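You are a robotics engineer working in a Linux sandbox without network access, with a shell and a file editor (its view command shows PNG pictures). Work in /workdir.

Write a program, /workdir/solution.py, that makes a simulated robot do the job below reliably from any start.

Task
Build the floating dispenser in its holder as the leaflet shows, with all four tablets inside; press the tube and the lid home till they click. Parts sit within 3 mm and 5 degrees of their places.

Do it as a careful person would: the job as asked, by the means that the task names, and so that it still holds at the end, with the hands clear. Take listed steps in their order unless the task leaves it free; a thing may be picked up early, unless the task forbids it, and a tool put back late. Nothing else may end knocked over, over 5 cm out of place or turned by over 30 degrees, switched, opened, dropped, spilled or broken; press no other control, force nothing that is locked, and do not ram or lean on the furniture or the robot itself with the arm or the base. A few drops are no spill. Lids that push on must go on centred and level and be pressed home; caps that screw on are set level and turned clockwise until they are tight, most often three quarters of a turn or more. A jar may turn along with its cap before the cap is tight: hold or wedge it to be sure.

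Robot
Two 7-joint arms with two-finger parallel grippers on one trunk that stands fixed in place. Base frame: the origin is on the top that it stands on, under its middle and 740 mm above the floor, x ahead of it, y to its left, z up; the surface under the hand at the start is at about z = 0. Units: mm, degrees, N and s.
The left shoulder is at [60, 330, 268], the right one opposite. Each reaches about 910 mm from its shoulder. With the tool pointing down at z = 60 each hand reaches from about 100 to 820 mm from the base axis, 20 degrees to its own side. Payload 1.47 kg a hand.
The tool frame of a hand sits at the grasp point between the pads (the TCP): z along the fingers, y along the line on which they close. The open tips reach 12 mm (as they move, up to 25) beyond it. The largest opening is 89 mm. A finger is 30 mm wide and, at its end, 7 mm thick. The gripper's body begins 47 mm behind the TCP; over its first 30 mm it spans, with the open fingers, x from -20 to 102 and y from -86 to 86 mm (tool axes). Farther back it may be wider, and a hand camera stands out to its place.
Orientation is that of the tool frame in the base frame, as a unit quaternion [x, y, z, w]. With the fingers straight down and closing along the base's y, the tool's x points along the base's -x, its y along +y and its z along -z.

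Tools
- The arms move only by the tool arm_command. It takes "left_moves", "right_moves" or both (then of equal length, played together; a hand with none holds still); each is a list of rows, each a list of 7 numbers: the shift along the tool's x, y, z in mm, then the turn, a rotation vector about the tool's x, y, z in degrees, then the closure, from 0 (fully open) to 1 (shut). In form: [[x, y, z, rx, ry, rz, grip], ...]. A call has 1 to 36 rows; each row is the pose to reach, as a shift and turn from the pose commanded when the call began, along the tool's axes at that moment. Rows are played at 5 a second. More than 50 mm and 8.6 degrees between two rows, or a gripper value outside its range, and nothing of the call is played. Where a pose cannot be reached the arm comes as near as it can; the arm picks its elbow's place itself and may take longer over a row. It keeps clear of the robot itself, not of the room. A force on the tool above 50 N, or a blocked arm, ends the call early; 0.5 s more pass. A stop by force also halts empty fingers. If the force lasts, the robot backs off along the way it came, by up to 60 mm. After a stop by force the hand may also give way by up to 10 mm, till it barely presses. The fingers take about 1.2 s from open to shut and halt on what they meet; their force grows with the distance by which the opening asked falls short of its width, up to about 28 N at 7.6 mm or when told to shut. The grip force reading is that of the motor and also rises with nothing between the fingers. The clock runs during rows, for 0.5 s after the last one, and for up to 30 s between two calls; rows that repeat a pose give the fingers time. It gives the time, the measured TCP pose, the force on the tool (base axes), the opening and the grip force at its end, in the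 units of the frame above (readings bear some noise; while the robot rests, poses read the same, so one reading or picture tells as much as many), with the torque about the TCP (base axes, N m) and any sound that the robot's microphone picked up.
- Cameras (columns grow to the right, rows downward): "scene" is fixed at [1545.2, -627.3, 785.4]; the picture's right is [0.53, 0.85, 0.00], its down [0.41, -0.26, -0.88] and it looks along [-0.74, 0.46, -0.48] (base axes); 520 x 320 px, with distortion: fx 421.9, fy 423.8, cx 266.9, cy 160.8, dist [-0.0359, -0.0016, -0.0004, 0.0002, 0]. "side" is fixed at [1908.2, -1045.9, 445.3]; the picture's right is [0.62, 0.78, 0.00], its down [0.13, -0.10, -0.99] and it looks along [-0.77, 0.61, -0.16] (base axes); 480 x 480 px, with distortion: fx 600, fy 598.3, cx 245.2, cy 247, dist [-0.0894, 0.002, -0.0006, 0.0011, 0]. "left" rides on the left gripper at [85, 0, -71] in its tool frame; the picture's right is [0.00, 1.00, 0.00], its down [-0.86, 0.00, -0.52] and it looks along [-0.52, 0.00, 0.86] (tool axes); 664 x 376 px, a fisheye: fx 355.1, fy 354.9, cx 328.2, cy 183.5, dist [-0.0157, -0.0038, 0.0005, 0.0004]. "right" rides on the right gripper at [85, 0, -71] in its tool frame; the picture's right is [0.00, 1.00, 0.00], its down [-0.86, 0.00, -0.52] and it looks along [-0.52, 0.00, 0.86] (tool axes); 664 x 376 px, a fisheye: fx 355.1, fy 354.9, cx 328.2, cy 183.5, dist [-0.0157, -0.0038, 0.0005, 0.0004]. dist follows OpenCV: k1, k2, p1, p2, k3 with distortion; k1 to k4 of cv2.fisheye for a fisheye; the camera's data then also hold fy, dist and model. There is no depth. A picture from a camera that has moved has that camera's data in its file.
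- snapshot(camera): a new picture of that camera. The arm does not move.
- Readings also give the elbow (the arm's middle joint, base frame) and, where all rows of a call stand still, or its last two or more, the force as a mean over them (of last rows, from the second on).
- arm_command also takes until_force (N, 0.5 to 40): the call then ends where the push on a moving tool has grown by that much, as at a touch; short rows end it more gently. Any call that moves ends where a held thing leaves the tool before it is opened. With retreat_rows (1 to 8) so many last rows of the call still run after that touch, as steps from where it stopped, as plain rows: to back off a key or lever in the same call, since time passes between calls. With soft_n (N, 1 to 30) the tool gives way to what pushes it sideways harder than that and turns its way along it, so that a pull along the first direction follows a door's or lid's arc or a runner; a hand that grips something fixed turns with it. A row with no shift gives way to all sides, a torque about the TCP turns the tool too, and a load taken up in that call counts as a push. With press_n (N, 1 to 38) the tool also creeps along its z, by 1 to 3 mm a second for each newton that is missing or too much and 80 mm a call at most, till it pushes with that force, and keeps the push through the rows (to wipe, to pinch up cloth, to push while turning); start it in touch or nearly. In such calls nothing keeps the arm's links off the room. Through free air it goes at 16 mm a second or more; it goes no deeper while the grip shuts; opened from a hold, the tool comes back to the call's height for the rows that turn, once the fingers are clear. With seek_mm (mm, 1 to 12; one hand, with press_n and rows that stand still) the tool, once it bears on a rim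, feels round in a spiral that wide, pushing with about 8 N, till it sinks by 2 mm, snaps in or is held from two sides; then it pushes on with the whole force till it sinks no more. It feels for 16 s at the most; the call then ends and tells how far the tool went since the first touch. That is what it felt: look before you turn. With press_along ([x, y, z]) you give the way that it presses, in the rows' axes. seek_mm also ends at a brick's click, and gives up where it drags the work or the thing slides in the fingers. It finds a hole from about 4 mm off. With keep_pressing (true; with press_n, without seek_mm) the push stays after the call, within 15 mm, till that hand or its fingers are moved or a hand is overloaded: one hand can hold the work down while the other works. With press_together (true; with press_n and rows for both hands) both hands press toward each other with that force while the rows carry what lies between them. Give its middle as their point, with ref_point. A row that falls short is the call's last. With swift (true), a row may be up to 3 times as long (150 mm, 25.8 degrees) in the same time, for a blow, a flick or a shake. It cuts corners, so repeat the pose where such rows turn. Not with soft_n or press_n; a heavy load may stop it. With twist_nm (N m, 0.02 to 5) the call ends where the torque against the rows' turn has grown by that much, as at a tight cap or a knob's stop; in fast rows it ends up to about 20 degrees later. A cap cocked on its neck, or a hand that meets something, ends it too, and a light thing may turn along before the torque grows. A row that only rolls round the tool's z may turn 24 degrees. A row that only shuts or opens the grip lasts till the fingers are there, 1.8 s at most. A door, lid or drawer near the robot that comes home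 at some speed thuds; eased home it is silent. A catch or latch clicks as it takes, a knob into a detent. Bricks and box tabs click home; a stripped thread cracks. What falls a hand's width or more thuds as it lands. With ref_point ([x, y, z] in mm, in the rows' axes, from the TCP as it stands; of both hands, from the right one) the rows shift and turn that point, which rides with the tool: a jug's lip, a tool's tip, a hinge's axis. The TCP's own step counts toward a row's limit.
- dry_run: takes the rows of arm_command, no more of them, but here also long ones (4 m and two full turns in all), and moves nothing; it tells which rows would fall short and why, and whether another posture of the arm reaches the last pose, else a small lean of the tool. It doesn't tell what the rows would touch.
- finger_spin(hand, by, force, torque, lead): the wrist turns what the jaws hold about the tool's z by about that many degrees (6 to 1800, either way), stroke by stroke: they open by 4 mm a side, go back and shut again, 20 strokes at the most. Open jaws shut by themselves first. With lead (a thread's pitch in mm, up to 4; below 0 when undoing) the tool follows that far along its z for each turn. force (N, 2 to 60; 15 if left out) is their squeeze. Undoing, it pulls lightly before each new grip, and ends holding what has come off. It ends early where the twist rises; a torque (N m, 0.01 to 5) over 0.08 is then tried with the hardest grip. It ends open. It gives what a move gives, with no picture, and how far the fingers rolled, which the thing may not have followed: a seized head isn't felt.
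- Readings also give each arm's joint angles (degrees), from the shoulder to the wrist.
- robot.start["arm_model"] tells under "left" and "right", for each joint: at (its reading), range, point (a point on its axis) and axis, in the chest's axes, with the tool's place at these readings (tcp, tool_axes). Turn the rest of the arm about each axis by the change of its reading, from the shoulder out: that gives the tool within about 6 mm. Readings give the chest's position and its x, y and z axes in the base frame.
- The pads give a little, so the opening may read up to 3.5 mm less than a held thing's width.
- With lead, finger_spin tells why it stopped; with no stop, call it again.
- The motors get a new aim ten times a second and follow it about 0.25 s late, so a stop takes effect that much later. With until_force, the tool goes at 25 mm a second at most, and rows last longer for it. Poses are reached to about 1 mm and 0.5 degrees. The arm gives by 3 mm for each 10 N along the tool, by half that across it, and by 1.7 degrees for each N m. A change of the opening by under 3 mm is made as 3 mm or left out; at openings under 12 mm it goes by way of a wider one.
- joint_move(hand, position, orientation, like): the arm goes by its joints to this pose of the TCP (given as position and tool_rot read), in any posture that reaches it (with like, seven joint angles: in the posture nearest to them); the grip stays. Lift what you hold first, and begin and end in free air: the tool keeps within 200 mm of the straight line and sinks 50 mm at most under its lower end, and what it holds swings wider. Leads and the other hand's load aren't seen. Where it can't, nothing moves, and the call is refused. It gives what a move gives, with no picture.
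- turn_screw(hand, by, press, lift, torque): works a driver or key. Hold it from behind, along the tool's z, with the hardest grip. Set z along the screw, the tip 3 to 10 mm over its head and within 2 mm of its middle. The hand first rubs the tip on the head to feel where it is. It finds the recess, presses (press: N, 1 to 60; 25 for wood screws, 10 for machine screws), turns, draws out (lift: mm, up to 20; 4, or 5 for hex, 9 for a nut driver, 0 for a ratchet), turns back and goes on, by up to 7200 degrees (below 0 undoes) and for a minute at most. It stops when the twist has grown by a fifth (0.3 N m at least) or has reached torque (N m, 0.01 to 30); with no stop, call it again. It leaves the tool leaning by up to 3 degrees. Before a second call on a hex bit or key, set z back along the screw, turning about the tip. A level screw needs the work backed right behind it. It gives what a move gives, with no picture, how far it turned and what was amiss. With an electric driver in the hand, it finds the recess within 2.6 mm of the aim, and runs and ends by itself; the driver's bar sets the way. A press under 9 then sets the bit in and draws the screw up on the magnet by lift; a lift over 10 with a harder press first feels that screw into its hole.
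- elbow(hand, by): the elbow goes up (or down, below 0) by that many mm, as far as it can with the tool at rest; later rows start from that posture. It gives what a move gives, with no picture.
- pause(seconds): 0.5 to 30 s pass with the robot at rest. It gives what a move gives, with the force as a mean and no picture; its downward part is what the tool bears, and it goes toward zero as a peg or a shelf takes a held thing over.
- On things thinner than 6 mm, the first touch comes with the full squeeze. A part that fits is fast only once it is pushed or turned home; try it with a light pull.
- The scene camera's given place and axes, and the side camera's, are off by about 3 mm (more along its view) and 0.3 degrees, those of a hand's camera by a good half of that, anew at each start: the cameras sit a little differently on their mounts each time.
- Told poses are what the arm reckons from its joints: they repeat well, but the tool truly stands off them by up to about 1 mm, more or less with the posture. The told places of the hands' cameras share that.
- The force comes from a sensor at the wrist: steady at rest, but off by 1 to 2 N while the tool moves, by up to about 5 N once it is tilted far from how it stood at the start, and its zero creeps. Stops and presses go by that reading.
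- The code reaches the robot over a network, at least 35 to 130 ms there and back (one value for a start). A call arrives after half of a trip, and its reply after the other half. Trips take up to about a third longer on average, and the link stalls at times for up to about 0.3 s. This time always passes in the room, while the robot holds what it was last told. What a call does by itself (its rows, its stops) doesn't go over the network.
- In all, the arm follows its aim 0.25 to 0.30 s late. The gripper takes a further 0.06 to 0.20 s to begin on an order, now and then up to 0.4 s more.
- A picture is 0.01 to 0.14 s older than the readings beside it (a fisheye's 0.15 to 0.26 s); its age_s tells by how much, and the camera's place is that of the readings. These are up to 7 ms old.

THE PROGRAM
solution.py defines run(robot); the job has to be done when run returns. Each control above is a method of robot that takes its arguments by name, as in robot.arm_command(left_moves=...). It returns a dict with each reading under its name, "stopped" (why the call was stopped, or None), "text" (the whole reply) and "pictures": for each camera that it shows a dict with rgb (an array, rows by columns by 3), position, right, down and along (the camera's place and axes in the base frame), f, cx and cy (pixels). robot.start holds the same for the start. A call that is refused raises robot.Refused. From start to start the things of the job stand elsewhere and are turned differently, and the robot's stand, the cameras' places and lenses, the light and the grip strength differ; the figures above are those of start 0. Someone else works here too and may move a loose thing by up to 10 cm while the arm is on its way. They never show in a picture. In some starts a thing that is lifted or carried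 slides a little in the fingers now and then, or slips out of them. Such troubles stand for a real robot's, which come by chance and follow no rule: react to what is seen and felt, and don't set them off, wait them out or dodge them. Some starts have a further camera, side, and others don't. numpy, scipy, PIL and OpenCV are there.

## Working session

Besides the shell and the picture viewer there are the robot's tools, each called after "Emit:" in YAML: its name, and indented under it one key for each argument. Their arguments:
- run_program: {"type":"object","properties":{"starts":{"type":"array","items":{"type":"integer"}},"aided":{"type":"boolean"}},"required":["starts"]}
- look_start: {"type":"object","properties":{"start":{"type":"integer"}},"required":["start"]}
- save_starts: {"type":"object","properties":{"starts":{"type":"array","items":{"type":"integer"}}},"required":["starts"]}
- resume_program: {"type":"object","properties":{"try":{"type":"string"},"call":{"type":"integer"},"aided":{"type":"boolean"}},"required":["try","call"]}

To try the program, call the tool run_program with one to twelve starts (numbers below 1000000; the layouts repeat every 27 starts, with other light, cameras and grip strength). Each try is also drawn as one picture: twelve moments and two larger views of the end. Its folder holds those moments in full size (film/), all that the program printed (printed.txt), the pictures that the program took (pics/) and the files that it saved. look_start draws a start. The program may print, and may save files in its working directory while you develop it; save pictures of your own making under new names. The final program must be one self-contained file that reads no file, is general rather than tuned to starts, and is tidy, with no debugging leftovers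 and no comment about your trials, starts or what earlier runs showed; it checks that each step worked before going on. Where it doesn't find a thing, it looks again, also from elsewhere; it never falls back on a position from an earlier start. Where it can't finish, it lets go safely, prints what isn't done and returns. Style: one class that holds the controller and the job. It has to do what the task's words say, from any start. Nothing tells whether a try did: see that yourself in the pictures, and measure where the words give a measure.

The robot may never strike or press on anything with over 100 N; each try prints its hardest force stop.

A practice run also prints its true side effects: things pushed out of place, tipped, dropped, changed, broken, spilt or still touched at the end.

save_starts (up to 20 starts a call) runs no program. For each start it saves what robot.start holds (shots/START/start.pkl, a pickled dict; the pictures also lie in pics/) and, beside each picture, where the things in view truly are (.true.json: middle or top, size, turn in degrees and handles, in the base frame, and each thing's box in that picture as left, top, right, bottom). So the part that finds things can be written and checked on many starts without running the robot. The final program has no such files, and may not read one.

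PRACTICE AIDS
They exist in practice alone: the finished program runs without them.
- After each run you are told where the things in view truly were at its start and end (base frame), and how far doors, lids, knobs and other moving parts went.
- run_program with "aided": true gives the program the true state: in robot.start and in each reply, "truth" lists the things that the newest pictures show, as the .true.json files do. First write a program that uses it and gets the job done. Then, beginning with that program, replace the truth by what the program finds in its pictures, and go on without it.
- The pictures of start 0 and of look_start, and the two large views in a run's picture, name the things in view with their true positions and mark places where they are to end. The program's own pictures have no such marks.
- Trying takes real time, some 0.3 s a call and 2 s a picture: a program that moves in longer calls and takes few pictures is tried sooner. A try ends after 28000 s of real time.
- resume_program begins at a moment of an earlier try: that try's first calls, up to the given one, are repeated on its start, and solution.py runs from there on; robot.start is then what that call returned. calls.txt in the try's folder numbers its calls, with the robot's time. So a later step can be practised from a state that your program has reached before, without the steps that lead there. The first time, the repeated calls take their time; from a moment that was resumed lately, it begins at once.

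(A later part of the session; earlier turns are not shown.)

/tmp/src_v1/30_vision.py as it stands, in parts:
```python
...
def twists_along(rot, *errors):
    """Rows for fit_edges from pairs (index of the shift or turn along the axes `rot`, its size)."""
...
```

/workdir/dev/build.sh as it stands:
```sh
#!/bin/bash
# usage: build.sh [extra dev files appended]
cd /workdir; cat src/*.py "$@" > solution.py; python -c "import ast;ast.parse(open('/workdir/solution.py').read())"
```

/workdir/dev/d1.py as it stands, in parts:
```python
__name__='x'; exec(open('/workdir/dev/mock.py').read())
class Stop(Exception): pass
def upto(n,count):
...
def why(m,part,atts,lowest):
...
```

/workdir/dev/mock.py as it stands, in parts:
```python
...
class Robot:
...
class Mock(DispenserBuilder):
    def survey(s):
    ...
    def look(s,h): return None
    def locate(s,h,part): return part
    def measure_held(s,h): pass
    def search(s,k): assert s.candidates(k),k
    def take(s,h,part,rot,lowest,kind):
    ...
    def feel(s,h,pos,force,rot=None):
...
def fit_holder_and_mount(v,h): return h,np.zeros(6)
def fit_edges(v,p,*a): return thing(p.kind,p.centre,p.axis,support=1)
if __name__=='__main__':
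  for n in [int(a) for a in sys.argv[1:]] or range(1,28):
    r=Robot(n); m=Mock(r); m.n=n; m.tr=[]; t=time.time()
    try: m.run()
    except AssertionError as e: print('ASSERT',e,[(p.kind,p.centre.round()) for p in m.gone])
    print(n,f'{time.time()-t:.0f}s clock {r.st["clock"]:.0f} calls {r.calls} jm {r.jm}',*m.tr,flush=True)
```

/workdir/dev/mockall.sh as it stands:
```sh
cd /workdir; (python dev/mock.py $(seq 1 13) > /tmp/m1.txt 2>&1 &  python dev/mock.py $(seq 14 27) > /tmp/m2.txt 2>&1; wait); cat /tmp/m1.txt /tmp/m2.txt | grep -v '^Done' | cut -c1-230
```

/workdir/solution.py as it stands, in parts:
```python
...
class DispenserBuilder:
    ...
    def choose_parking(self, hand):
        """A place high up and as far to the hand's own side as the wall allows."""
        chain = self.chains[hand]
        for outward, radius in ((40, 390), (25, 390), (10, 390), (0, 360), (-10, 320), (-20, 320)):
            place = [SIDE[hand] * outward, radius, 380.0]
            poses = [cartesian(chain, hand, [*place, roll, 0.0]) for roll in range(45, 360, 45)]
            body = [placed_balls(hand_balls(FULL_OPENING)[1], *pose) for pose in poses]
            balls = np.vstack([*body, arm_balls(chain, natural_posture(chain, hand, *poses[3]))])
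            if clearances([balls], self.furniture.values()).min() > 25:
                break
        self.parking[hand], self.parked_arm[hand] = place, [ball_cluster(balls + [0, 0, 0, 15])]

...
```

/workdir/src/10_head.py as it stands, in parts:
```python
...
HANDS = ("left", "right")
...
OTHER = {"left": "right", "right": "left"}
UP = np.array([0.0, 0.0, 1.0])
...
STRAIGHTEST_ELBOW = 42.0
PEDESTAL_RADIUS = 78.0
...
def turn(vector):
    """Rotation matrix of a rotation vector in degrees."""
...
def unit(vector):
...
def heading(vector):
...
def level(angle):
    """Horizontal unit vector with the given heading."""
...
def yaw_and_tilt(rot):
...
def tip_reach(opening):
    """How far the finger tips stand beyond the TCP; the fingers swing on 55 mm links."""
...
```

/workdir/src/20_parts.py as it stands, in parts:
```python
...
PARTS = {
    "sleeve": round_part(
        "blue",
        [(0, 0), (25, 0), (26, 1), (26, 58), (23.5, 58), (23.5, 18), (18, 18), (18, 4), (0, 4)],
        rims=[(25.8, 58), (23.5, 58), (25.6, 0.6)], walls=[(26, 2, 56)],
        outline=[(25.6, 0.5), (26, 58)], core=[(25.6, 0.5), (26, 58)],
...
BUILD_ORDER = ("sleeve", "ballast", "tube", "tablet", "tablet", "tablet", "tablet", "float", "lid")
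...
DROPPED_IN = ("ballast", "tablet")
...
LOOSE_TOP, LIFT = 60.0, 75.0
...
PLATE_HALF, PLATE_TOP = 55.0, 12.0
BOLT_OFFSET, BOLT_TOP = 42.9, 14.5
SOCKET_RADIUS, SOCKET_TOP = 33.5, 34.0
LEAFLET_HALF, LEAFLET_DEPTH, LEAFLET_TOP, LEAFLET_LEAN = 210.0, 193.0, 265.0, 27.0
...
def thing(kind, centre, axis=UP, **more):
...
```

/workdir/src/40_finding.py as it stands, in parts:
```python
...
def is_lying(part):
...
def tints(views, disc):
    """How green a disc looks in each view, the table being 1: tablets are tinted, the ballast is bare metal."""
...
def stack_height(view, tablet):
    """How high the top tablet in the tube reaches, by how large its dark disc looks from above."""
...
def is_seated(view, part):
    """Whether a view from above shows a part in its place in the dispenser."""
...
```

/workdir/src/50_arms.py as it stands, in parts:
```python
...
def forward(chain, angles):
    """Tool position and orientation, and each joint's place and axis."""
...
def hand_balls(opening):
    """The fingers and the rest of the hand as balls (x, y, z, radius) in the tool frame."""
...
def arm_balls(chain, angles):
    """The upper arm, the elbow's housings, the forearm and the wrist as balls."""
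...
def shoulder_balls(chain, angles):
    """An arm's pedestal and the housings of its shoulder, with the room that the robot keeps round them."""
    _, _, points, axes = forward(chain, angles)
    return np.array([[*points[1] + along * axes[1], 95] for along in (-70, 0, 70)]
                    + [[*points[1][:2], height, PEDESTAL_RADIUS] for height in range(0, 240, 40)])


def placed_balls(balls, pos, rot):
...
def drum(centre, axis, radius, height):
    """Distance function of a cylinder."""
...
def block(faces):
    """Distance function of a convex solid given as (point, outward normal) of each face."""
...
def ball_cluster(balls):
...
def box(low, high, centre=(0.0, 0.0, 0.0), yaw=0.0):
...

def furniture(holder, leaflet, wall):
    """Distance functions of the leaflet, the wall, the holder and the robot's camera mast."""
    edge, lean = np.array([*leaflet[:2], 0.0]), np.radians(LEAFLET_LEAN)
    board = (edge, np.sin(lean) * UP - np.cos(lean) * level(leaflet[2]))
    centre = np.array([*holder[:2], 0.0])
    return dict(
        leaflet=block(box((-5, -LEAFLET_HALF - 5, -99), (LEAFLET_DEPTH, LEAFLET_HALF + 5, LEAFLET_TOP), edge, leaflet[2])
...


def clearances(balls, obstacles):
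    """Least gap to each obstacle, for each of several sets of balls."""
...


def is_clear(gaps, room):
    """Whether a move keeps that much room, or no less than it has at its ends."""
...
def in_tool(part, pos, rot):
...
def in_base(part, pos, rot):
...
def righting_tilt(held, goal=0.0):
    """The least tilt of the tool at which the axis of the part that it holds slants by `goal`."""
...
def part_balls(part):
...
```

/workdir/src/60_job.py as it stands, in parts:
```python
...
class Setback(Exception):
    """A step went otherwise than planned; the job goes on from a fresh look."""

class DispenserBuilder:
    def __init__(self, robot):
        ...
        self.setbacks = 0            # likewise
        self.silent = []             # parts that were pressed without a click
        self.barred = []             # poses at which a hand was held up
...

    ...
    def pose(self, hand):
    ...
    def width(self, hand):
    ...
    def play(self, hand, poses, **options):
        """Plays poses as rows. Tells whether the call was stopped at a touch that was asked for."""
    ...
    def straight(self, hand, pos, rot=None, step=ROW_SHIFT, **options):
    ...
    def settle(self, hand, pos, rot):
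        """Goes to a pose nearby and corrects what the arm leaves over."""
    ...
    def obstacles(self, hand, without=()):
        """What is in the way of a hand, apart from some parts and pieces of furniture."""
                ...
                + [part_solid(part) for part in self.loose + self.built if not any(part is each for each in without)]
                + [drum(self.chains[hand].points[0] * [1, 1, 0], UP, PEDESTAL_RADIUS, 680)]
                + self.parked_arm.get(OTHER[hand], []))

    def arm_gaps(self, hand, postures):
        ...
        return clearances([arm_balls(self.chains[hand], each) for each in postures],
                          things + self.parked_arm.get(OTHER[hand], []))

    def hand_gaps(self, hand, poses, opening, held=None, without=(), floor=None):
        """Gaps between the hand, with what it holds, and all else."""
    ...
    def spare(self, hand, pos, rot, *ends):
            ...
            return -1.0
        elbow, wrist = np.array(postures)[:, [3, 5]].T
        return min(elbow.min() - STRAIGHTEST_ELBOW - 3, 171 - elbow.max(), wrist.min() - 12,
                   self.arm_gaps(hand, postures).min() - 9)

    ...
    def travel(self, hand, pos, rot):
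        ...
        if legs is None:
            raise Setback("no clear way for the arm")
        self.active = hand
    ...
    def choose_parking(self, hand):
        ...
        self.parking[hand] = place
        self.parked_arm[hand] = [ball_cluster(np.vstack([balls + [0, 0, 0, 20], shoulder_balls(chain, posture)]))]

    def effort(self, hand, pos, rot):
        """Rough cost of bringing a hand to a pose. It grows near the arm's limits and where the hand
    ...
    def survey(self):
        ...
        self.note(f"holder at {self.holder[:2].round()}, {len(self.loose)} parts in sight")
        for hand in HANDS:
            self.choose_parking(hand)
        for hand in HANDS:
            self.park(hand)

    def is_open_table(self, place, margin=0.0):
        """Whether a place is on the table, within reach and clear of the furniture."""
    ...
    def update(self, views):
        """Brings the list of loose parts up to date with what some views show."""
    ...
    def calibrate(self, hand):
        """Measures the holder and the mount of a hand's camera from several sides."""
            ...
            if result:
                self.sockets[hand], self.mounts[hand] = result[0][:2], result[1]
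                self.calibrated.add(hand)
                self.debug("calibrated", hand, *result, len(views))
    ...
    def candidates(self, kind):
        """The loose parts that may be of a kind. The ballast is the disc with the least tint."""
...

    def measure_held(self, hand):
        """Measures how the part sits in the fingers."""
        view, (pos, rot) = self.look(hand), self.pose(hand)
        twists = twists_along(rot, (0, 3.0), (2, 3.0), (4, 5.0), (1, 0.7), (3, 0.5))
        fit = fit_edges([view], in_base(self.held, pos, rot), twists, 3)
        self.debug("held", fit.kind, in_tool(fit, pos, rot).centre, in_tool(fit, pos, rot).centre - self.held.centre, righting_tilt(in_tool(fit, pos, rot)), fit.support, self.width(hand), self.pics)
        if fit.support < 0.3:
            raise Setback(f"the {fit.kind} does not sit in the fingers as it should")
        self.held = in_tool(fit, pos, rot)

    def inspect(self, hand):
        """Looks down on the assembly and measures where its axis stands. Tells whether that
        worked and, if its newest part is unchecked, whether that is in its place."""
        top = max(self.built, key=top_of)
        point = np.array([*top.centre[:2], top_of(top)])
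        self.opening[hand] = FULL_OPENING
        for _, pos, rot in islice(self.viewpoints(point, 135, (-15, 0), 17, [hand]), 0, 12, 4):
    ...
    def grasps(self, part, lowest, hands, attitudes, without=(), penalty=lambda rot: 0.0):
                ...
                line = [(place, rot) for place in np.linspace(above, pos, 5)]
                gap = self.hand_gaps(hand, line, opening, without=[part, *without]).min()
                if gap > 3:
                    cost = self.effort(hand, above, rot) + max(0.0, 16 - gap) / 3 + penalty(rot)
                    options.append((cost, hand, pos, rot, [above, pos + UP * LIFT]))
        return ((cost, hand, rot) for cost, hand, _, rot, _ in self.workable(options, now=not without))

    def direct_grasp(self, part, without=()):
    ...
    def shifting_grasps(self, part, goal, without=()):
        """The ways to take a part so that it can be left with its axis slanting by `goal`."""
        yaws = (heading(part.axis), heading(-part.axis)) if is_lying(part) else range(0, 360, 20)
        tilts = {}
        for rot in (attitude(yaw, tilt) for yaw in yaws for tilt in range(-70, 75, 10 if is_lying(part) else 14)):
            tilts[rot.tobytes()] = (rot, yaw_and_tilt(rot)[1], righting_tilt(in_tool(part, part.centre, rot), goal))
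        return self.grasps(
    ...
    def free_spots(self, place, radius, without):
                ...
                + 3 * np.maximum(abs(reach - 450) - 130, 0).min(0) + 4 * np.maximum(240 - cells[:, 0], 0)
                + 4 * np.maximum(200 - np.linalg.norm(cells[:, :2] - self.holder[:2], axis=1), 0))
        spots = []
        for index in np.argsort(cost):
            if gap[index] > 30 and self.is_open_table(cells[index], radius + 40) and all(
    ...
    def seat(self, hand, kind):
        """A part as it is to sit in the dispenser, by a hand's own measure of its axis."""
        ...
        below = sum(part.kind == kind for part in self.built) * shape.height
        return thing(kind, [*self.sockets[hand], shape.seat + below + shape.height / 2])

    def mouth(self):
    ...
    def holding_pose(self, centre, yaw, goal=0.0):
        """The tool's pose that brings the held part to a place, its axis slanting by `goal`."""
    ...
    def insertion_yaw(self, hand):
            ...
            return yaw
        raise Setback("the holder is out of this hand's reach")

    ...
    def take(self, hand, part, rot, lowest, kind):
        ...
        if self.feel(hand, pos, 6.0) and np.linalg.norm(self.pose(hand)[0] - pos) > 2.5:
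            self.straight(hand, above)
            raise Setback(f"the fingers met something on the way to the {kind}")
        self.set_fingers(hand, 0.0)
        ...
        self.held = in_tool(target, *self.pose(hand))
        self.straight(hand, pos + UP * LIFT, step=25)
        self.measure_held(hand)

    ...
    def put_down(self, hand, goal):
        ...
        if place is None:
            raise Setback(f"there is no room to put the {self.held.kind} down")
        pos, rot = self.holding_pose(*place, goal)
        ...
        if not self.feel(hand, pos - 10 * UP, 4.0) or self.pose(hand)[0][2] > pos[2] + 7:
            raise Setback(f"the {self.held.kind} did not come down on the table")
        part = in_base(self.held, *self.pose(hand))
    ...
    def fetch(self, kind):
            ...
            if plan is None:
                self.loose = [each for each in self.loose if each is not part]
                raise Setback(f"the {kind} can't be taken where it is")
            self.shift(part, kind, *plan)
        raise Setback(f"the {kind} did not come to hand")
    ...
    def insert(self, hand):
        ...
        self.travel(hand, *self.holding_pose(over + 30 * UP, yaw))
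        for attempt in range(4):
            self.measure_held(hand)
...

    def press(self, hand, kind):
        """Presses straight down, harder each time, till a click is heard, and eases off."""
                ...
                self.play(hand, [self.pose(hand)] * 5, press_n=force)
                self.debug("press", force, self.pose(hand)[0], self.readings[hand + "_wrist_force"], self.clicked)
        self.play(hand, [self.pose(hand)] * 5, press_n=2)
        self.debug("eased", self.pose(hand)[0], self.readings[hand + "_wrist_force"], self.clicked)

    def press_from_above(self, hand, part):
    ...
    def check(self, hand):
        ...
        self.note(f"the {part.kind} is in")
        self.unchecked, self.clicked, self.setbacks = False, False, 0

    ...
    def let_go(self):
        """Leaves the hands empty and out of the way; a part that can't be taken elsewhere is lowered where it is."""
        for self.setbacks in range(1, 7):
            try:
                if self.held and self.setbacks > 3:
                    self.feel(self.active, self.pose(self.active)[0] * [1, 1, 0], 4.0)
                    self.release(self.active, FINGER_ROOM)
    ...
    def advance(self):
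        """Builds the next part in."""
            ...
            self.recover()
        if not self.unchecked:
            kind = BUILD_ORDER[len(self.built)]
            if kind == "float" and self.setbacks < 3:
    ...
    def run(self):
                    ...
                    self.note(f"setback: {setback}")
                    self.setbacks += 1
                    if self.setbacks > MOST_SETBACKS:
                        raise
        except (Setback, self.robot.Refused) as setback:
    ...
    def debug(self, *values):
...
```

```bash
cd /workdir && cat > dev/ed.py <<'E'
P,V,F,A,J=['/workdir/src/%s.py'%n for n in ('20_parts','30_vision','40_finding','50_arms','60_job')]; H='/workdir/src/10_head.py'
def sub(path, old, new):
    s=open(path).read(); assert s.count(old)==1,(path,old,s.count(old)); open(path,'w').write(s.replace(old,new))
def between(path, a, b, new):
    s=open(path).read(); assert s.count(a)==1,(a,s.count(a)); i=s.index(a); j=s.index(b,i); open(path,'w').write(s[:i]+new+s[j:])
E
python - <<'E'
exec(open('/workdir/dev/ed.py').read())
between(A,'def furniture(','def clearances','''def holder_solids(holder):
    centre = np.array([*holder[:2], 0.0])
    return dict(
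        plate=block(box((-PLATE_HALF, -PLATE_HALF, -99), (PLATE_HALF, PLATE_HALF, BOLT_TOP), centre, holder[2])),
        socket=drum(centre, UP, SOCKET_RADIUS, 2 * SOCKET_TOP))


def furniture(holder, leaflet, wall):
    """Distance functions of the holder, the leaflet, the wall and the robot's camera mast."""
    edge, lean = np.array([*leaflet[:2], 0.0]), np.radians(LEAFLET_LEAN)
    board = (edge, np.sin(lean) * UP - np.cos(lean) * level(leaflet[2]))
    stand = box((-5, -LEAFLET_HALF - 5, -99), (LEAFLET_DEPTH, LEAFLET_HALF + 5, LEAFLET_TOP), edge, leaflet[2])
    return dict(
        holder_solids(holder), leaflet=block(stand + [board]), wall=block([(wall[0] * wall[1], -wall[0])]),
        mast_foot=drum(np.zeros(3), UP, 53, 90), mast_plate=block(box((-130, -28, 75), (79, 28, 107))),
        mast=drum(np.array([-85.0, 0.0, 400.0]), unit(np.array([-85.0, 0.0, 294.0])), 24, 720))


''')
sub(J,'''                self.sockets[hand], self.mounts[hand] = result[0][:2], result[1]
''','''                self.holder, self.mounts[hand] = result
                self.sockets[hand] = self.holder[:2]
                self.furniture.update(holder_solids(self.holder))
''')
sub(J,'''        return thing(kind, [*self.sockets[hand], shape.seat''','''        return thing(kind, [*self.sockets.get(hand, self.holder[:2]), shape.seat''')
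between(J,'    def measure_held(','    def inspect(','''    def measure_held(self, hand):
        """Measures how the part sits in the fingers; tells whether that worked."""
        view, (pos, rot) = self.look(hand), self.pose(hand)
        best = None
        for doubt in (1, 3):
            twists = twists_along(rot, (0, 3.0 * doubt), (2, 3.0 * doubt), (4, 5.0 * doubt), (1, 0.7), (3, 0.5))
            fit = fit_edges([view], in_base(self.held, pos, rot), twists, 3)
            self.debug("held", fit.kind, in_tool(fit, pos, rot).centre, in_tool(fit, pos, rot).centre - self.held.centre, righting_tilt(in_tool(fit, pos, rot)), fit.support, self.width(hand), self.pics)
            best = fit if best is None or fit.support > best.support + 0.1 else best
            if best.support > 0.55:
                break
        if best.support > 0.3:
            self.held = in_tool(best, pos, rot)
        return best.support > 0.3

''')
sub(J,'''                gap = self.hand_gaps(hand, line, opening, without=[part, *without]).min()
                if gap > 3:
                    cost = self.effort(hand, above, rot) + max(0.0, 16 - gap) / 3 + penalty(rot)
                    options.append((cost, hand, pos, rot, [above, pos + UP * LIFT]))
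''','''                gap = self.hand_gaps(hand, line, opening, without=[part, *without]).min()
                if gap > 3 and (rot[2, 2] < -0.999 or is_clear(
                        self.hand_gaps(hand, line, opening, in_tool(part, pos, rot), [part, *without]), 3)):
                    cost = self.effort(hand, above, rot) + max(0.0, 16 - gap) / 3 + penalty(rot)
                    options.append((cost, hand, pos, rot, [above]))
''')
sub(J,'''                + 4 * np.maximum(200 - np.linalg.norm(cells[:, :2] - self.holder[:2], axis=1), 0))
''','''                + 4 * np.maximum(200 - np.linalg.norm(cells[:, :2] - self.holder[:2], axis=1), 0)
                + sum(300 * (np.linalg.norm((cells - pos)[:, :2], axis=1) < 60) for _, pos, _ in self.barred))
''')
sub(J,'''            self.straight(hand, above)
            raise Setback(f"the fingers met''','''            self.barred.append((hand, pos, rot))
            self.straight(hand, above)
            raise Setback(f"the fingers met''')
sub(J,'''        self.straight(hand, pos + UP * LIFT, step=25)
''','''        self.straight(hand, above, step=25)
''')
sub(J,'''            raise Setback(f"the {self.held.kind} did not come down''','''            self.barred.append((hand, pos, rot))
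            raise Setback(f"the {self.held.kind} did not come down''')
between(J,'        for attempt in range(4):','    def press(self','''        for _ in range(3):
            if not self.measure_held(hand) or abs(righting_tilt(self.held)) > 12:
                raise Setback(f"the {kind} sits badly in the fingers")
            pos, rot = self.holding_pose(over + 8 * UP, yaw)
            self.straight(hand, pos, rot, step=15)
            self.settle(hand, pos, rot)
            pos = self.holding_pose(seat.centre, yaw)[0]
            if kind in DROPPED_IN:
                pos[2] = self.mouth() + tip_reach(shape.width)
            self.feel(hand, pos - 6 * UP, 3.0 if kind in DROPPED_IN else 5.0)
            self.debug("down", kind, self.pose(hand)[0] - pos, self.readings[hand + "_wrist_force"], self.readings["stopped"] is not None)
            if self.pose(hand)[0][2] > pos[2] + 4:
                self.play(hand, [self.pose(hand)] * 3, press_n=8, seek_mm=3)
                self.debug("seek", kind, self.pose(hand)[0] - pos, self.readings[hand + "_wrist_force"], self.readings["stopped"], self.readings["text"].splitlines()[-2:])
                self.ease_off(hand)
            if self.pose(hand)[0][2] < pos[2] + 4:
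                return
            self.straight(hand, [*self.pose(hand)[0][:2], self.holding_pose(over, yaw)[0][2] + 20], step=15)
        raise Setback(f"the {kind} does not go in")

    def ease_off(self, hand):
        self.play(hand, [self.pose(hand)] * 5, press_n=2)
        self.debug("eased", self.pose(hand)[0], self.readings[hand + "_wrist_force"], self.clicked)

''')
sub(J,'''                self.debug("press", force, self.pose(hand)[0], self.readings[hand + "_wrist_force"], self.clicked)
        self.play(hand, [self.pose(hand)] * 5, press_n=2)
        self.debug("eased", self.pose(hand)[0], self.readings[hand + "_wrist_force"], self.clicked)
''','''                self.debug("press", force, self.pose(hand)[0], self.readings[hand + "_wrist_force"], self.clicked)
        self.ease_off(hand)
''')
sub(J,'''        for self.setbacks in range(1, 7):
            try:
                if self.held and self.setbacks > 3:
''','''        for attempt in range(6):
            self.setbacks = attempt + 1
            try:
                if self.held and attempt >= 3:
''')
sub(J,'''        if not self.unchecked:
            kind = BUILD_ORDER''','''        for hand in HANDS:
            if hand not in self.calibrated and not self.built:
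                self.calibrate(hand)
        if not self.unchecked:
            kind = BUILD_ORDER''')
E
python - <<'E'
exec(open('/workdir/dev/ed.py').read())
M='/workdir/dev/mock.py'
sub(M,"    def measure_held(s,h): pass\n","    def measure_held(s,h): return True\n")
sub(M,"def fit_edges(v,p,*a): return thing(p.kind,p.centre,p.axis,support=1)\n","def fit_edges(v,p,*a): return thing(p.kind,p.centre,p.axis,support=1)\ndef is_seated(v,p): return True\ndef stack_height(v,p): return 0\ndef tints(v,p): return []\nMock.pics=0\n")
E
time bash dev/mockall.sh
```

```text
1 7s clock 375 calls 198 jm 31 sleR balL tubL-40 tubL tabL tabL tabL tabL+42 tabL lidL floL lidR
 197.0 s  setback: the holder is out of this hand's reach
2 16s clock 454 calls 236 jm 35 sleR balR tubL-20 tubL tabL tabL tabL tabL+14 tabL tabL+28 tabR lidR+14 floL lidR
  91.2 s  setback: the tube can't be taken where it is
ASSERT tube [('tube', array([123., 121.,  27.]))]
3 1s clock 92 calls 44 jm 10 sleR balR
4 9s clock 448 calls 229 jm 43 sleR+42 sleR balR-42 balL tubL+30 tubL tabL tabL tabL tabR lidR floL lidL
5 4s clock 322 calls 177 jm 25 sleR balR tubR-20 tubR tabR tabR tabR tabR floL lidL
6 5s clock 384 calls 202 jm 34 sleR balR tubL-40 tubL tabL tabL tabR tabR+42 tabR lidR-28 floR lidR
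7 5s clock 354 calls 191 jm 29 sleR balR tubR+20 tubR tabR tabR tabL tabR+14 tabR floR lidL
8 7s clock 351 calls 193 jm 26 sleR balR tubR+10 tubL tabL tabL tabL tabL+28 tabL floL+28 floL lidL
9 8s clock 431 calls 222 jm 32 sleR balR tubL+10 tubL tabL tabR tabL+14 tabL tabR+28 tabR lidL-28 floR lidR
10 8s clock 429 calls 220 jm 37 sleR balR tubL-30 tubL tabL tabL tabR+28 tabR tabR+28 tabR lidR-42 floR lidR
11 6s clock 376 calls 205 jm 37 sleR balR tubR-40 tubR tabR tabR tabR tabR+28 tabR lidR+28 floR lidR
12 7s clock 394 calls 210 jm 34 sleR balR tubL+30 tubL tabL tabL tabR tabL lidL+14 floL+28 floL lidL
13 10s clock 411 calls 222 jm 27 sleR+14 sleR balR tubR-30 tubR tabR tabR tabL tabL+14 tabL lidL+14 floL+42 floL lidL
14 7s clock 375 calls 200 jm 35 sleR+28 sleR balR tubR+20 tubR tabR tabR tabR tabR-42 tabR floR lidR
15 9s clock 413 calls 212 jm 36 sleR balL tubL tubL tabL tabL tabR tabR+28 tabR floL lidL-56 lidL
16 5s clock 387 calls 204 jm 28 sleL balL-28 balL tubL-20 tubL+20 tubL tabL tabL tabL tabL floR lidR
17 3s clock 313 calls 172 jm 25 sleR balR tubL-40 tubR tabR tabR tabR tabR floR lidR
18 9s clock 445 calls 233 jm 44 sleR balR-42 balR tubR+30 tubR tabR tabR tabL tabL+14 tabR lidR floR lidR
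19 4s clock 313 calls 171 jm 25 sleR balR tubR-50 tubR tabR tabR tabR tabR floR lidL
20 6s clock 361 calls 190 jm 26 sleL balR tubL+30 tubL tabL tabL tabL tabL+28 tabR floR lidR
21 5s clock 341 calls 184 jm 29 sleR+28 sleR balR tubR+30 tubR tabR tabR tabR tabR floL lidL
22 5s clock 348 calls 188 jm 29 sleR balL tubL tubL tabL tabL tabL tabR floR+14 floR lidR
23 9s clock 404 calls 210 jm 38 sleR+42 sleL balL tubL-50 tubL tabL tabL tabR tabR+14 tabL floL lidL
24 7s clock 365 calls 199 jm 33 sleR balR+14 balR tubR-20 tubR tabR tabR tabR tabR lidR+28 floR lidR
25 8s clock 411 calls 216 jm 42 sleR balR tubR tubR tabR tabR tabR tabL+28 tabL floL lidR-42 lidR
26 10s clock 406 calls 216 jm 32 sleR balR tubR-50 tubR tubR tabR tabR tabL-42 tabL tabL+28 tabL floL lidL
27 7s clock 343 calls 185 jm 23 sleR balR tubR-30 tubR tabR tabL tabL tabL+28 tabR floR lidR
real	1m35.596s
user	3m6.768s
sys	0m0.937s
```

```bash
cd /workdir && cat dev/d1.py; grep -n "locate tube" -A3 runs/018_start3/log.txt | cut -c1-150
```

```text
__name__='x'; exec(open('/workdir/dev/mock.py').read())
class Stop(Exception): pass
def upto(n,count):
    r=Robot(n); m=Mock(r); m.n=n; m.tr=[]
    def take(*a):
        if len(m.tr)>=count: raise Stop
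        Mock.take(m,*a)
    m.take=take
    try: m.run()
    except (Stop,AssertionError): pass
    return m
def why(m,part,atts,lowest):
    for hand in HANDS:
        names=list(m.furniture)+[p.kind for p in m.loose+m.built if p is not part]+['shL','shR','other','floor']; an=list(m.furniture)+[p.kind for p in m.built]+['floor','other']
        for y,t in atts:
            rot=attitude(y,t); pos=grasp_position(part,rot,lowest); above=hover_position(part,pos,rot)
            g=m.hand_gaps(hand,[(x,rot) for x in np.linspace(above,pos,5)],PARTS[part.kind].width+24,without=[part]).min(1)
            if g.min()<-10: continue
            q=natural_posture(m.chains[hand],hand,pos,rot); a=None if q is None else m.arm_gaps(hand,[q])[:,0]
            print(hand[0],round(y),t,names[g.argmin()],round(g.min()),None if q is None else (q.round().astype(int).tolist(),an[a.argmin()],round(a.min()),round(m.spare(hand,pos,rot,above,pos+UP*LIFT)),m.route(hand,above,rot) is not None))
18: 109.2  . locate tube [122.96 121.6   27.3 ] [ 0.6  -0.04  0.  ] 85.0 0.79 0.91 True [] 0.26 18
19: 114.4  . locate tube [122.5 121.9  27.3] [0.3 0.1 0. ] 85.0 0.75 0.92 True [] 0.47 19
20- 121.3  . grip tube 44.0 26.6 [ 0.53  0.09 -0.15]
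21- 123.0  . held tube [-29.83  -0.17  15.56] [-0.44  0.44  0.55] -84.62 0.61 44.0 20
22- 135.6  . held tube [-30.64  -0.39  15.88] [-0.81 -0.23  0.32] -85.26 0.76 44.0 21
23: 149.2  . locate tube [225.89 225.93  62.5 ] [0.49 0.56 0.  ] 0.0 0.69 0.86 True [0. 0.] 1.0 22
24- 156.8  . grip tube 44.0 26.7 [-0.39 -0.33 -0.19]
25- 158.4  . held tube [-0.3   0.28 37.32] [0.15 0.24 0.62] -0.03 0.81 44.0 23
26- 160.8  . held tube [-0.26 -0.05 36.91] [ 0.03 -0.33 -0.42] -0.13 0.82 44.0 24
```

```bash
cd /workdir && sed -i "s/\['shL','shR','other','floor'\]/['ped','other','floor']/; s/m.spare(hand,pos,rot,above,pos+UP\*LIFT)/m.spare(hand,pos,rot,above)/" dev/d1.py && cat > /tmp/q.py <<'E'
exec(open('/workdir/dev/d1.py').read())
m=upto(3,99); p=m.gone[0]; m.loose.append(p)
why(m,p,[(y,t) for y in (heading(p.axis),heading(-p.axis)) for t in range(-70,75,10)],76)
print(p.axis,[(h,np.round(yaw_and_tilt(r)),round(c,1)) for c,h,r in m.shifting_grasps(p,0.)],[(h,np.round(yaw_and_tilt(r)),round(c,1)) for c,h,r in m.shifting_grasps(p,85.)])
E
python /tmp/q.py
```

```text
  91.2 s  setback: the tube can't be taken where it is
l 87 -20 ped -9 None
l 87 -10 ped 24 None
l 87 0 mast_plate 18 None
l 87 10 mast_plate 5 ([73, -26, 0, 175, -5, 40, -15], 'mast_plate', 38, -4, True)
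l 87 20 mast_plate -10 ([79, -3, 0, 156, -6, 47, -9], 'mast_plate', 14, 5, True)
l -93 -20 mast_plate -10 None
l -93 -10 ped 25 ([73, -26, 0, 175, -5, 40, 165], 'mast_plate', 38, -4, True)
l -93 0 ped 11 None
l -93 10 ped -7 None
r 87 10 mast_plate 5 None
r 87 20 mast_plate -10 ([90, 10, 0, 151, 50, -1, 133], 'mast', 2, -1, True)
r -93 -20 mast_plate -10 ([90, 10, 0, 151, 50, -1, -47], 'mast', 2, -1, True)
[0.05 0.99 0.09] [] []
```

```bash
cd /workdir && cat > dev/d3.py <<'E'
exec(open('/workdir/dev/d2.py').read().split("if __name__")[0])
import itertools
f,b=hand_balls(66); HB=np.vstack([f,b]); data=[]
for r in rows:
    if r['q'] is None or r['k']==0 or r['tag'][0]!='other' or 'other' not in r['why']: continue
    h=r['hand']; o=OTHER[h]
    data.append((r,placed_balls(HB,r['p'],r['rot']),arm_balls(CH[h],r['q']),*forward(CH[o],r['angles'][o])[2:],arm_balls(CH[o],r['angles'][o])))
def gaps(e1,e2,u2):
    out=[]
    for r,hb,ab,P,A,up in data:
        B=np.vstack([hb,ab+[0,0,0,6]]); u=unit(P[3]-P[1])
        out.append([clearances([B],[ball_cluster(np.array(x))]).min() for x in ([[*P[1]+s*e1*A[1],0] for s in (-1,0,1)],[[*P[1]+s*e2*A[1]+u2*u,0] for s in (-1,0,1)],up[1:])])
    return np.array(out)
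best=[]
for e1,e2,u2 in itertools.product((50,70,90),(30,50,70,90),(40,70,100,130)):
    G=gaps(e1,e2,u2)
    for R1,R2,inf in itertools.product(range(40,100,5),range(40,120,5),(0,10,20,30)):
        g=(G-[R1,R2,inf]).min(1)
        if g.max()<=0: best.append((-g.mean(),e1,R1,e2,u2,R2,inf))
best.sort(); print(np.round(best[:8],1))
_,e1,R1,e2,u2,R2,inf=best[0]; g=(gaps(e1,e2,u2)-[R1,R2,inf]).min(1)
print([(d[0]['tag'][1:],round(x)) for d,x in zip(data,g) if d[0]['hand']=='right'])
E
python dev/d3.py
```

```text
[[ 20.   70.   70.   50.   70.   95.   30. ]
 [ 20.1  70.   75.   90.  130.   50.    0. ]
 [ 20.1  70.   75.   90.  130.   50.   10. ]
 [ 20.1  70.   75.   90.  130.   50.   20. ]
 [ 20.2  90.   60.   90.  130.   50.    0. ]
 [ 20.2  90.   60.   90.  130.   50.   10. ]
 [ 20.2  90.   60.   90.  130.   50.   20. ]
 [ 20.2  70.   75.   90.  130.   50.   30. ]]
[((-90, 0, 110), -7), ((-90, 0, 220), -22), ((-90, 0, 330), -4), ((-65, 0, 30), -1), ((-65, 0, 110), -24), ((-65, 0, 220), -1), ((-65, 0, 330), -10), ((-65, 180, 30), -1), ((-65, 180, 110), -24), ((-65, 180, 220), -6), ((-65, 180, 330), -5), ((-40, 0, 30), -3), ((-40, 0, 110), -27), ((-40, 0, 220), -5), ((-40, 0, 330), -19), ((-40, 180, 30), -8), ((-40, 180, 110), -27), ((-40, 180, 220), -9), ((-40, 180, 330), -9), ((-15, 0, 110), -48), ((-15, 0, 220), -32), ((-15, 180, 30), -63), ((-15, 180, 110), -66), ((-15, 180, 220), -30)]
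```

```bash
cd /workdir && python - <<'E'
exec(open('/workdir/dev/ed.py').read())
sub(A,'''    return np.array([[*points[1] + along * axes[1], 95] for along in (-70, 0, 70)]
                    + [[*points[1][:2], height, PEDESTAL_RADIUS] for height in range(0, 240, 40)])
''','''    upper_arm = points[1] + 130 * unit(points[3] - points[1])
    return np.array([[*points[1] + along * axes[1], 75] for along in (-70, 0, 70)]
                    + [[*upper_arm + along * axes[1], 50] for along in (-90, 90)]
                    + [[*points[1][:2], height, PEDESTAL_RADIUS] for height in range(0, 240, 40)])
''')
sub(J,'balls + [0, 0, 0, 20]','balls + [0, 0, 0, 15]')
E
cat > dev/mock2.py <<'E'
# one part of a layout is moved at random; can the planner build it in?
__name__='x'; exec(open('/workdir/dev/mock.py').read())
def case(seed,verbose=False,dry=False):
    rng=np.random.default_rng(seed); n=seed%27 or 27; r=Robot(n); m=Mock(r); m.n=n; m.tr=[]; m.survey(); m.calibrated=set(HANDS); m.sockets={h:m.holder[:2] for h in HANDS}
    idx=rng.choice([0,1,2,2,2,3,6,7,8]); kind=BUILD_ORDER[idx]
    for k in BUILD_ORDER[:idx]:
        c=m.candidates(k); p=c[rng.integers(len(c))]; m.loose=[x for x in m.loose if x is not p]; m.built.append(m.seat('left',k))
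    c=m.candidates(kind); p=c[rng.integers(len(c))]
    if kind=='tablet': m.loose=[x for x in m.loose if x is p or x.kind!='tablet']
    for _ in range(200):
        q=thing(p.kind,p.centre+rng.uniform(40,100)*level(rng.uniform(0,360)),turn([0,0,rng.uniform(-30,30)])@p.axis)
        if m.is_open_table(q.centre,5) and clearances([part_balls(q)],m.obstacles('left',[p])+m.obstacles('right',[p])).min()>12 and all(np.linalg.norm((q.centre-o.centre)[:2])>PARTS[o.kind].radius+PARTS[q.kind].radius+10 for o in m.loose if o is not p): break
    p.centre,p.axis=q.centre,q.axis; S=[c.points[0] for c in m.chains.values()]
    desc=f'{seed} L{n} {kind} {p.centre[:2].round()} h{heading(p.axis):.0f} r{[round(np.hypot(*(p.centre-s)[:2])) for s in S]}'
    if dry: return m,p
    m.note=lambda t:None; why=[]
    for attempt in range(3):
        try: m.advance(); break
        except Setback as e: why.append(str(e)); m.setbacks+=1
        except AssertionError: why.append('LOST'); break
    else: why.append('LOST')
    if why or len(m.tr)>2: print(desc,m.tr,why,flush=True)
if 'run' in sys.argv:
    for seed in range(int(sys.argv[2]),int(sys.argv[3])): case(seed)
E
time (python dev/mock2.py run 0 150 > /tmp/m1.txt 2>&1 & python dev/mock2.py run 150 300 > /tmp/m2.txt 2>&1; wait); cat /tmp/m1.txt /tmp/m2.txt | cut -c1-220;  python dev/mock.py 2 3 4 | cut -c1-200
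```

```text
13 L13 lid [129. -38.] h0 r[374, 300] [] ["the lid can't be taken where it is", 'LOST']
16 L16 tube [746.  58.] h5 r[738, 788] ['tubL-20', 'tubL+10', 'tubL'] []
23 L23 sleeve [219. 290.] h0 r[164, 640] [] ["the sleeve can't be taken where it is", 'LOST']
43 L16 tube [733.  26.] h34 r[739, 762] ['tubR-20', 'tubL-40', 'tubL'] []
111 L3 tube [ 73. 119.] h96 r[211, 449] [] ["the tube can't be taken where it is", 'LOST']
180 L18 tube [ 72. -58.] h39 r[388, 272] [] ["the tube can't be taken where it is", 'LOST']
205 L16 tube [715. -27.] h-5 r[746, 721] ['tubR-20', 'tubL+10', 'tubL'] []
286 L16 tube [766.  63.] h2 r[755, 808] ['tubL-20', 'tubL+10', 'tubL'] []
Done: the dispenser is built.
2 8s clock 404 calls 209 jm 35 sleR balR tubL-30 tubL tabL tabL tabL tabL+28 tabR lidR+14 floL lidR
  91.4 s  setback: the tube can't be taken where it is
ASSERT tube [('tube', array([123., 121.,  27.]))]
3 1s clock 92 calls 44 jm 10 sleR balR
Done: the dispenser is built.
4 9s clock 443 calls 231 jm 43 sleR+28 sleR balR-28 balR tubL+30 tubL tabL tabL tabL tabR lidR floL lidL
real	2m6.196s
user	4m4.682s
sys	0m1.615s
```

```bash
cd /workdir && python /tmp/q.py; cat > /tmp/q2.py <<'E'
exec(open('/workdir/dev/d1.py').read()); exec(open('/workdir/dev/mock2.py').read())
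for s in (13,23,111,180):
    m,p=case(s,dry=True); print('case',s,p.kind,p.centre,m.holder)
    atts=[(y,t) for y in (heading(p.axis),heading(-p.axis)) for t in range(-70,75,10)] if is_lying(p) else [(y,t) for y in range(0,360,30) for t in (-56,-28,0,28,56)]
    why(m,p,atts,PARTS[p.kind].lowest)
E
python /tmp/q2.py | cut -c1-120 | grep -v "None$" | head -70
```

```text
  91.4 s  setback: the tube can't be taken where it is
l 87 -20 ped -9 None
l 87 -10 ped 24 None
l 87 0 mast_plate 18 None
l 87 10 mast_plate 5 ([73, -26, 0, 175, -5, 40, -15], 'mast_plate', 38, -4, True)
l 87 20 mast_plate -10 ([79, -3, 0, 156, -6, 47, -9], 'mast_plate', 14, 5, True)
l -93 -20 mast_plate -10 None
l -93 -10 ped 25 ([73, -26, 0, 175, -5, 40, 165], 'mast_plate', 38, -4, True)
l -93 0 ped 11 None
l -93 10 ped -7 None
r 87 0 other 1 None
r 87 10 mast_plate 5 None
r 87 20 mast_plate -10 ([90, 10, 0, 151, 50, -1, 133], 'mast', 2, -1, True)
r -93 -20 mast_plate -10 ([90, 10, 0, 151, 50, -1, -47], 'mast', 2, -1, True)
r -93 -10 other -3 ([82, 16, 0, 135, 3, 19, -7], 'mast_plate', 38, 7, True)
r -93 0 other -7 ([82, 20, 0, 125, 0, 35, -5], 'other', 19, -10, False)
[0.05 0.99 0.09] [] []
case 13 lid [128.63 -37.57   8.5 ] [280. -45.   0.]
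l 30 0 mast_plate -1 ([79, 7, 0, 149, 0, 24, -71], 'mast_plate', 13, 4, True)
l 90 28 float 6 ([82, 23, 0, 122, -4, 63, -5], 'mast_plate', 27, 13, True)
l 210 0 float -9 ([79, 7, 0, 149, 0, 24, 109], 'mast_plate', 13, 4, True)
l 240 -56 other -8 ([94, 42, 0, 100, -21, 91, 164], 'other', -22, -44, False)
r 30 0 mast_plate -1 ([77, -4, 0, 163, 0, 21, -133], 'mast_plate', 13, 4, True)
r 210 0 float -9 ([77, -4, 0, 163, 0, 21, 47], 'mast_plate', 13, 4, True)
case 23 sleeve [219.21 289.76  29.  ] [325.  50.   0.]
l 30 -28 tube 27 ([-2, -18, 0, 169, 16, 56, -163], 'floor', 129, 2, True)
l 60 -56 tube 0 ([-26, 6, 0, 157, 29, 71, -170], 'floor', 79, 14, True)
l 60 -28 tube 10 ([-11, -27, 0, 175, 26, 53, -151], 'floor', 129, -4, True)
l 60 56 floor -3 ([71, -4, 0, 170, -43, 66, -11], 'plate', 64, 1, True)
l 90 -56 tube -8 ([-42, -3, 0, 169, 42, 66, -169], 'floor', 79, 2, True)
l 90 28 tube -4 ([40, -27, 0, 176, -27, 53, -30], 'plate', 115, -5, True)
l 90 56 tablet -9 ([55, 6, 0, 157, -30, 71, -10], 'plate', 64, 14, True)
l 120 28 tube -9 ([31, -19, 0, 169, -16, 56, -17], 'plate', 114, 2, True)
l 120 56 tube -10 ([39, 12, 0, 148, -18, 75, -7], 'plate', 64, 23, True)
l 150 28 tube -5 ([20, -15, 0, 165, -6, 57, -6], 'plate', 114, 6, True)
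l 150 56 tube -8 ([23, 15, 0, 142, -6, 78, -3], 'plate', 64, 29, True)
l 180 28 tube 9 ([9, -15, 0, 165, 5, 57, 5], 'floor', 129, 6, True)
l 180 56 floor -3 ([6, 15, 0, 142, 5, 79, 3], 'floor', 79, 29, True)
l 210 28 tube 15 ([-2, -18, 0, 169, 16, 56, 17], 'floor', 129, 2, True)
l 210 56 tube -3 ([-10, 12, 0, 147, 17, 76, 7], 'floor', 79, 24, True)
l 240 -56 ped 0 ([71, -4, 0, 170, -43, 66, 169], 'plate', 64, 1, True)
l 240 28 tube -5 ([-11, -27, 0, 175, 26, 53, 29], 'floor', 129, -4, True)
l 270 -56 tube -2 ([55, 6, 0, 157, -30, 71, 170], 'plate', 64, 14, True)
l 270 -28 tube -4 ([40, -27, 0, 176, -27, 53, 150], 'plate', 114, -5, True)
l 300 -28 tube -9 ([31, -19, 0, 169, -16, 56, 163], 'plate', 114, 2, True)
r 0 -28 tube 9 ([67, 55, 0, 65, 27, 74, -124], 'other', 47, 15, True)
r 60 56 floor -3 ([78, 34, 0, 112, -143, 25, -25], 'other', 4, -5, True)
r 90 28 tube -4 ([77, 34, 0, 111, 38, 10, 132], 'other', 2, -7, True)
r 90 56 tablet -9 ([74, 34, 0, 111, 145, 24, 23], 'other', 46, 9, True)
r 120 28 tube -9 ([72, 36, 0, 102, 45, 29, 94], 'other', 12, 3, True)
r 120 56 tube -10 ([65, 38, 0, 107, 95, 43, 44], 'plate', 64, 31, True)
r 150 28 tube -5 ([68, 43, 0, 88, 37, 51, 74], 'other', 36, 27, True)
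r 150 56 tube -8 ([59, 51, 0, 84, 64, 68, 50], 'plate', 64, 39, True)
r 180 28 tube 9 ([67, 55, 0, 65, 27, 74, 56], 'other', 47, 15, True)
r 240 -56 other -7 ([78, 34, 0, 112, -143, 25, 156], 'other', 4, -5, True)
r 270 -56 tube -2 ([74, 34, 0, 111, 145, 24, -157], 'other', 47, 9, True)
r 270 -28 tube -4 ([77, 34, 0, 111, 38, 10, -48], 'other', 2, -7, True)
r 300 -56 tube -10 ([65, 38, 0, 107, 95, 43, -136], 'plate', 64, 31, True)
r 300 -28 tube -9 ([72, 36, 0, 102, 45, 29, -86], 'other', 12, 3, True)
r 330 -56 tube -8 ([59, 51, 0, 84, 64, 68, -130], 'plate', 64, 39, True)
r 330 -28 tube -5 ([68, 43, 0, 88, 37, 51, -106], 'other', 36, 27, True)
case 111 tube [ 72.88 119.12  27.3 ] [330.  50.   0.]
r 96 10 mast_plate -3 ([89, 15, 0, 137, 4, 19, 168], 'mast', 6, -3, True)
r -84 -10 other 2 ([89, 15, 0, 137, 4, 19, -12], 'mast', 6, -3, False)
r -84 0 other -2 ([89, 19, 0, 127, 0, 34, -8], 'other', 23, -5, False)
case 180 tube [ 72.08 -57.65  27.3 ] [ 280. -100.    0.]
l 39 -60 mast_plate -1 ([54, 16, 0, 150, 85, 60, -164], 'plate', 39, 17, True)
l 39 -50 mast_plate -4 ([61, 10, 0, 152, 84, 49, -156], 'mast_plate', 59, 16, True)
l 39 -40 mast_plate -8 ([68, 5, 0, 153, 80, 39, -145], 'mast_plate', 44, 15, True)
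l 39 20 mast_foot -7 ([98, 18, 0, 128, -18, 50, -30], 'mast', -22, -31, False)
l 39 30 mast_foot -8 ([102, 25, 0, 119, -21, 62, -25], 'mast', -25, -34, False)
l 39 40 mast_foot -9 ([105, 32, 0, 110, -24, 73, -22], 'mast', -50, -59, False)
l -141 -70 mast_foot -6 ([111, 57, 0, 82, -30, 106, 160], 'mast', -86, -99, False)
l -141 -60 mast_foot -6 ([109, 48, 0, 91, -27, 95, 160], 'mast', -87, -96, False)
l -141 -50 mast_foot -7 ([107, 40, 0, 101, -26, 84, 159], 'mast', -67, -81, False)
l -141 -40 mast_foot -9 ([105, 32, 0, 110, -24, 73, 158], 'mast', -50, -59, False)
l -141 -30 mast_foot -8 ([102, 25, 0, 119, -21, 62, 155], 'mast', -25, -34, False)
l -141 -20 mast_foot -7 ([98, 18, 0, 128, -18, 50, 150], 'mast', -22, -31, False)
l -141 40 mast_plate -8 ([68, 5, 0, 153, 80, 39, 35], 'mast_plate', 44, 15, True)
l -141 50 floor -7 ([61, 10, 0, 152, 84, 49, 24], 'mast_plate', 59, 16, True)
r 39 -70 mast_plate 2 ([63, 42, 0, 110, 23, 96, -169], 'floor', 29, 20, True)
r 39 -60 mast_plate -1 ([64, 34, 0, 117, 22, 87, -168], 'plate', 39, 30, True)
r 39 -50 mast_plate -4 ([66, 25, 0, 125, 21, 77, -167], 'mast_plate', 59, 46, True)
r 39 -40 mast_plate -8 ([69, 17, 0, 134, 20, 67, -165], 'mast_plate', 44, 35, True)
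r 39 30 mast_foot -8 ([105, -17, 0, 175, -73, 29, -45], 'mast_plate', 45, -1, False)
r 39 40 mast_foot -9 ([118, -12, 0, 174, -79, 40, -28], 'mast_plate', 60, -1, False)
r -141 -50 mast_foot -7 ([130, -3, 0, 171, -79, 51, 164], 'floor', 71, -3, False)
```

```bash
cd /workdir && python - <<'E'
exec(open('/workdir/dev/ed.py').read())
sub(J,'''        self.silent = [] ''','''        self.slack = 0.0             # how much of the room kept round the robot itself may be used up
        self.silent = [] ''')
sub(J,'''                + [drum(self.chains[hand].points[0] * [1, 1, 0], UP, PEDESTAL_RADIUS, 680)]
                + self.parked_arm.get(OTHER[hand], []))
''','''                + [drum(self.chains[hand].points[0] * [1, 1, 0], UP, PEDESTAL_RADIUS - self.slack / 3, 680)]
                + [self.parked_solid(OTHER[hand])])

    def parked_solid(self, hand):
        return ball_cluster(self.parked_arm[hand] - [0, 0, 0, self.slack])
''')
sub(J,'''                          things + self.parked_arm.get(OTHER[hand], []))''','''                          things + [self.parked_solid(OTHER[hand])])''')
sub(J,'''= [ball_cluster(np.vstack([balls + [0, 0, 0, 15], shoulder_balls(chain, posture)]))]''','''= np.vstack([balls + [0, 0, 0, 15], shoulder_balls(chain, posture)])''')
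sub(J,'''        return min(elbow.min() - STRAIGHTEST_ELBOW - 3, 171 - elbow.max(), wrist.min() - 12,
''','''        return min(elbow.min() - STRAIGHTEST_ELBOW - 3, 171 + self.slack / 6 - elbow.max(), wrist.min() - 12,
''')
sub(J,'''        yaws = (heading(part.axis), heading(-part.axis)) if is_lying(part) else range(0, 360, 20)
        tilts = {}
        for rot in (attitude(yaw, tilt) for yaw in yaws for tilt in range(-70, 75, 10 if is_lying(part) else 14)):
''','''        yaws = (heading(part.axis), heading(-part.axis)) if is_lying(part) else range(0, 360, 10 if self.slack else 20)
        tilts, step = {}, (10 if is_lying(part) else 14) // (2 if self.slack else 1)
        for rot in (attitude(yaw, tilt) for yaw in yaws for tilt in range(-70, 71, step)):
''')
sub(J,'''                self.loose = [each for each in self.loose if each is not part]
                raise Setback(f"the {kind} can't be taken where it is")
''','''                self.slack = min(self.slack + 10, 30)
                raise Setback(f"the {kind} can't be taken where it is")
''')
sub(J,'''self.unchecked, self.clicked, self.setbacks = False, False, 0''','''self.unchecked, self.clicked, self.setbacks, self.slack = False, False, 0, 0.0''')
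E
sed -i 's/for attempt in range(3):/for attempt in range(5):/' dev/mock2.py
cat > /tmp/q2.py <<'E'
exec(open('/workdir/dev/mock2.py').read())
for s in (13,23,111,180): case(s)
E
time python /tmp/q2.py | cut -c1-300;  python dev/mock.py 3 | cut -c1-200
```

```text
13 L13 lid [129. -38.] h0 r[374, 300] ['lidL+28', 'lidR'] ["the lid can't be taken where it is"]
23 L23 sleeve [219. 290.] h0 r[164, 640] ['sleR-70', 'sleL'] ["the sleeve can't be taken where it is"]
111 L3 tube [ 73. 119.] h96 r[211, 449] ['tubR'] ["the tube can't be taken where it is", 'there is no room to put the tube down', 'there is no room to put the tube down', 'there is no room to put the tube down', 'there is no room to put the tube down', 'LOST']
180 L18 tube [ 72. -58.] h39 r[388, 272] [] ["the tube can't be taken where it is", "the tube can't be taken where it is", "the tube can't be taken where it is", "the tube can't be taken where it is", "the tube can't be taken where it is", 'LOST']
  91.4 s  setback: the tube can't be taken where it is
Done: the dispenser is built.
3 6s clock 346 calls 186 jm 27 sleR balR tubR-5 tubR+35 tubR tabR tabR tabR tabR floL lidL
real	2m12.145s
user	2m11.432s
sys	0m0.770s
```

```bash
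cd /workdir && python - <<'E'
exec(open('/workdir/dev/ed.py').read())
sub(J,'''                self.slack = min(self.slack + 10, 30)
                raise Setback(f"the {kind} can't be taken where it is")
''','''                raise Cramped(f"the {kind} can't be taken where it is")
''')
sub(J,'raise Setback("no clear way for the arm")','raise Cramped("no clear way for the arm")')
sub(J,'raise Setback(f"there is no room to put','raise Cramped(f"there is no room to put')
sub(J,'''raise Setback("the holder is out of''','''raise Cramped("the holder is out of''')
sub(J,'''class DispenserBuilder:''','''class Cramped(Setback):
    """No plan was found within the usual margins."""


class DispenserBuilder:''')
sub(J,'''                    self.setbacks += 1
                    if self''','''                    self.setbacks += 1
                    self.slack = min(self.slack + 10 * isinstance(setback, Cramped), 30)
                    if self''')
E
bash dev/build.sh
```

```text
(no output)
```

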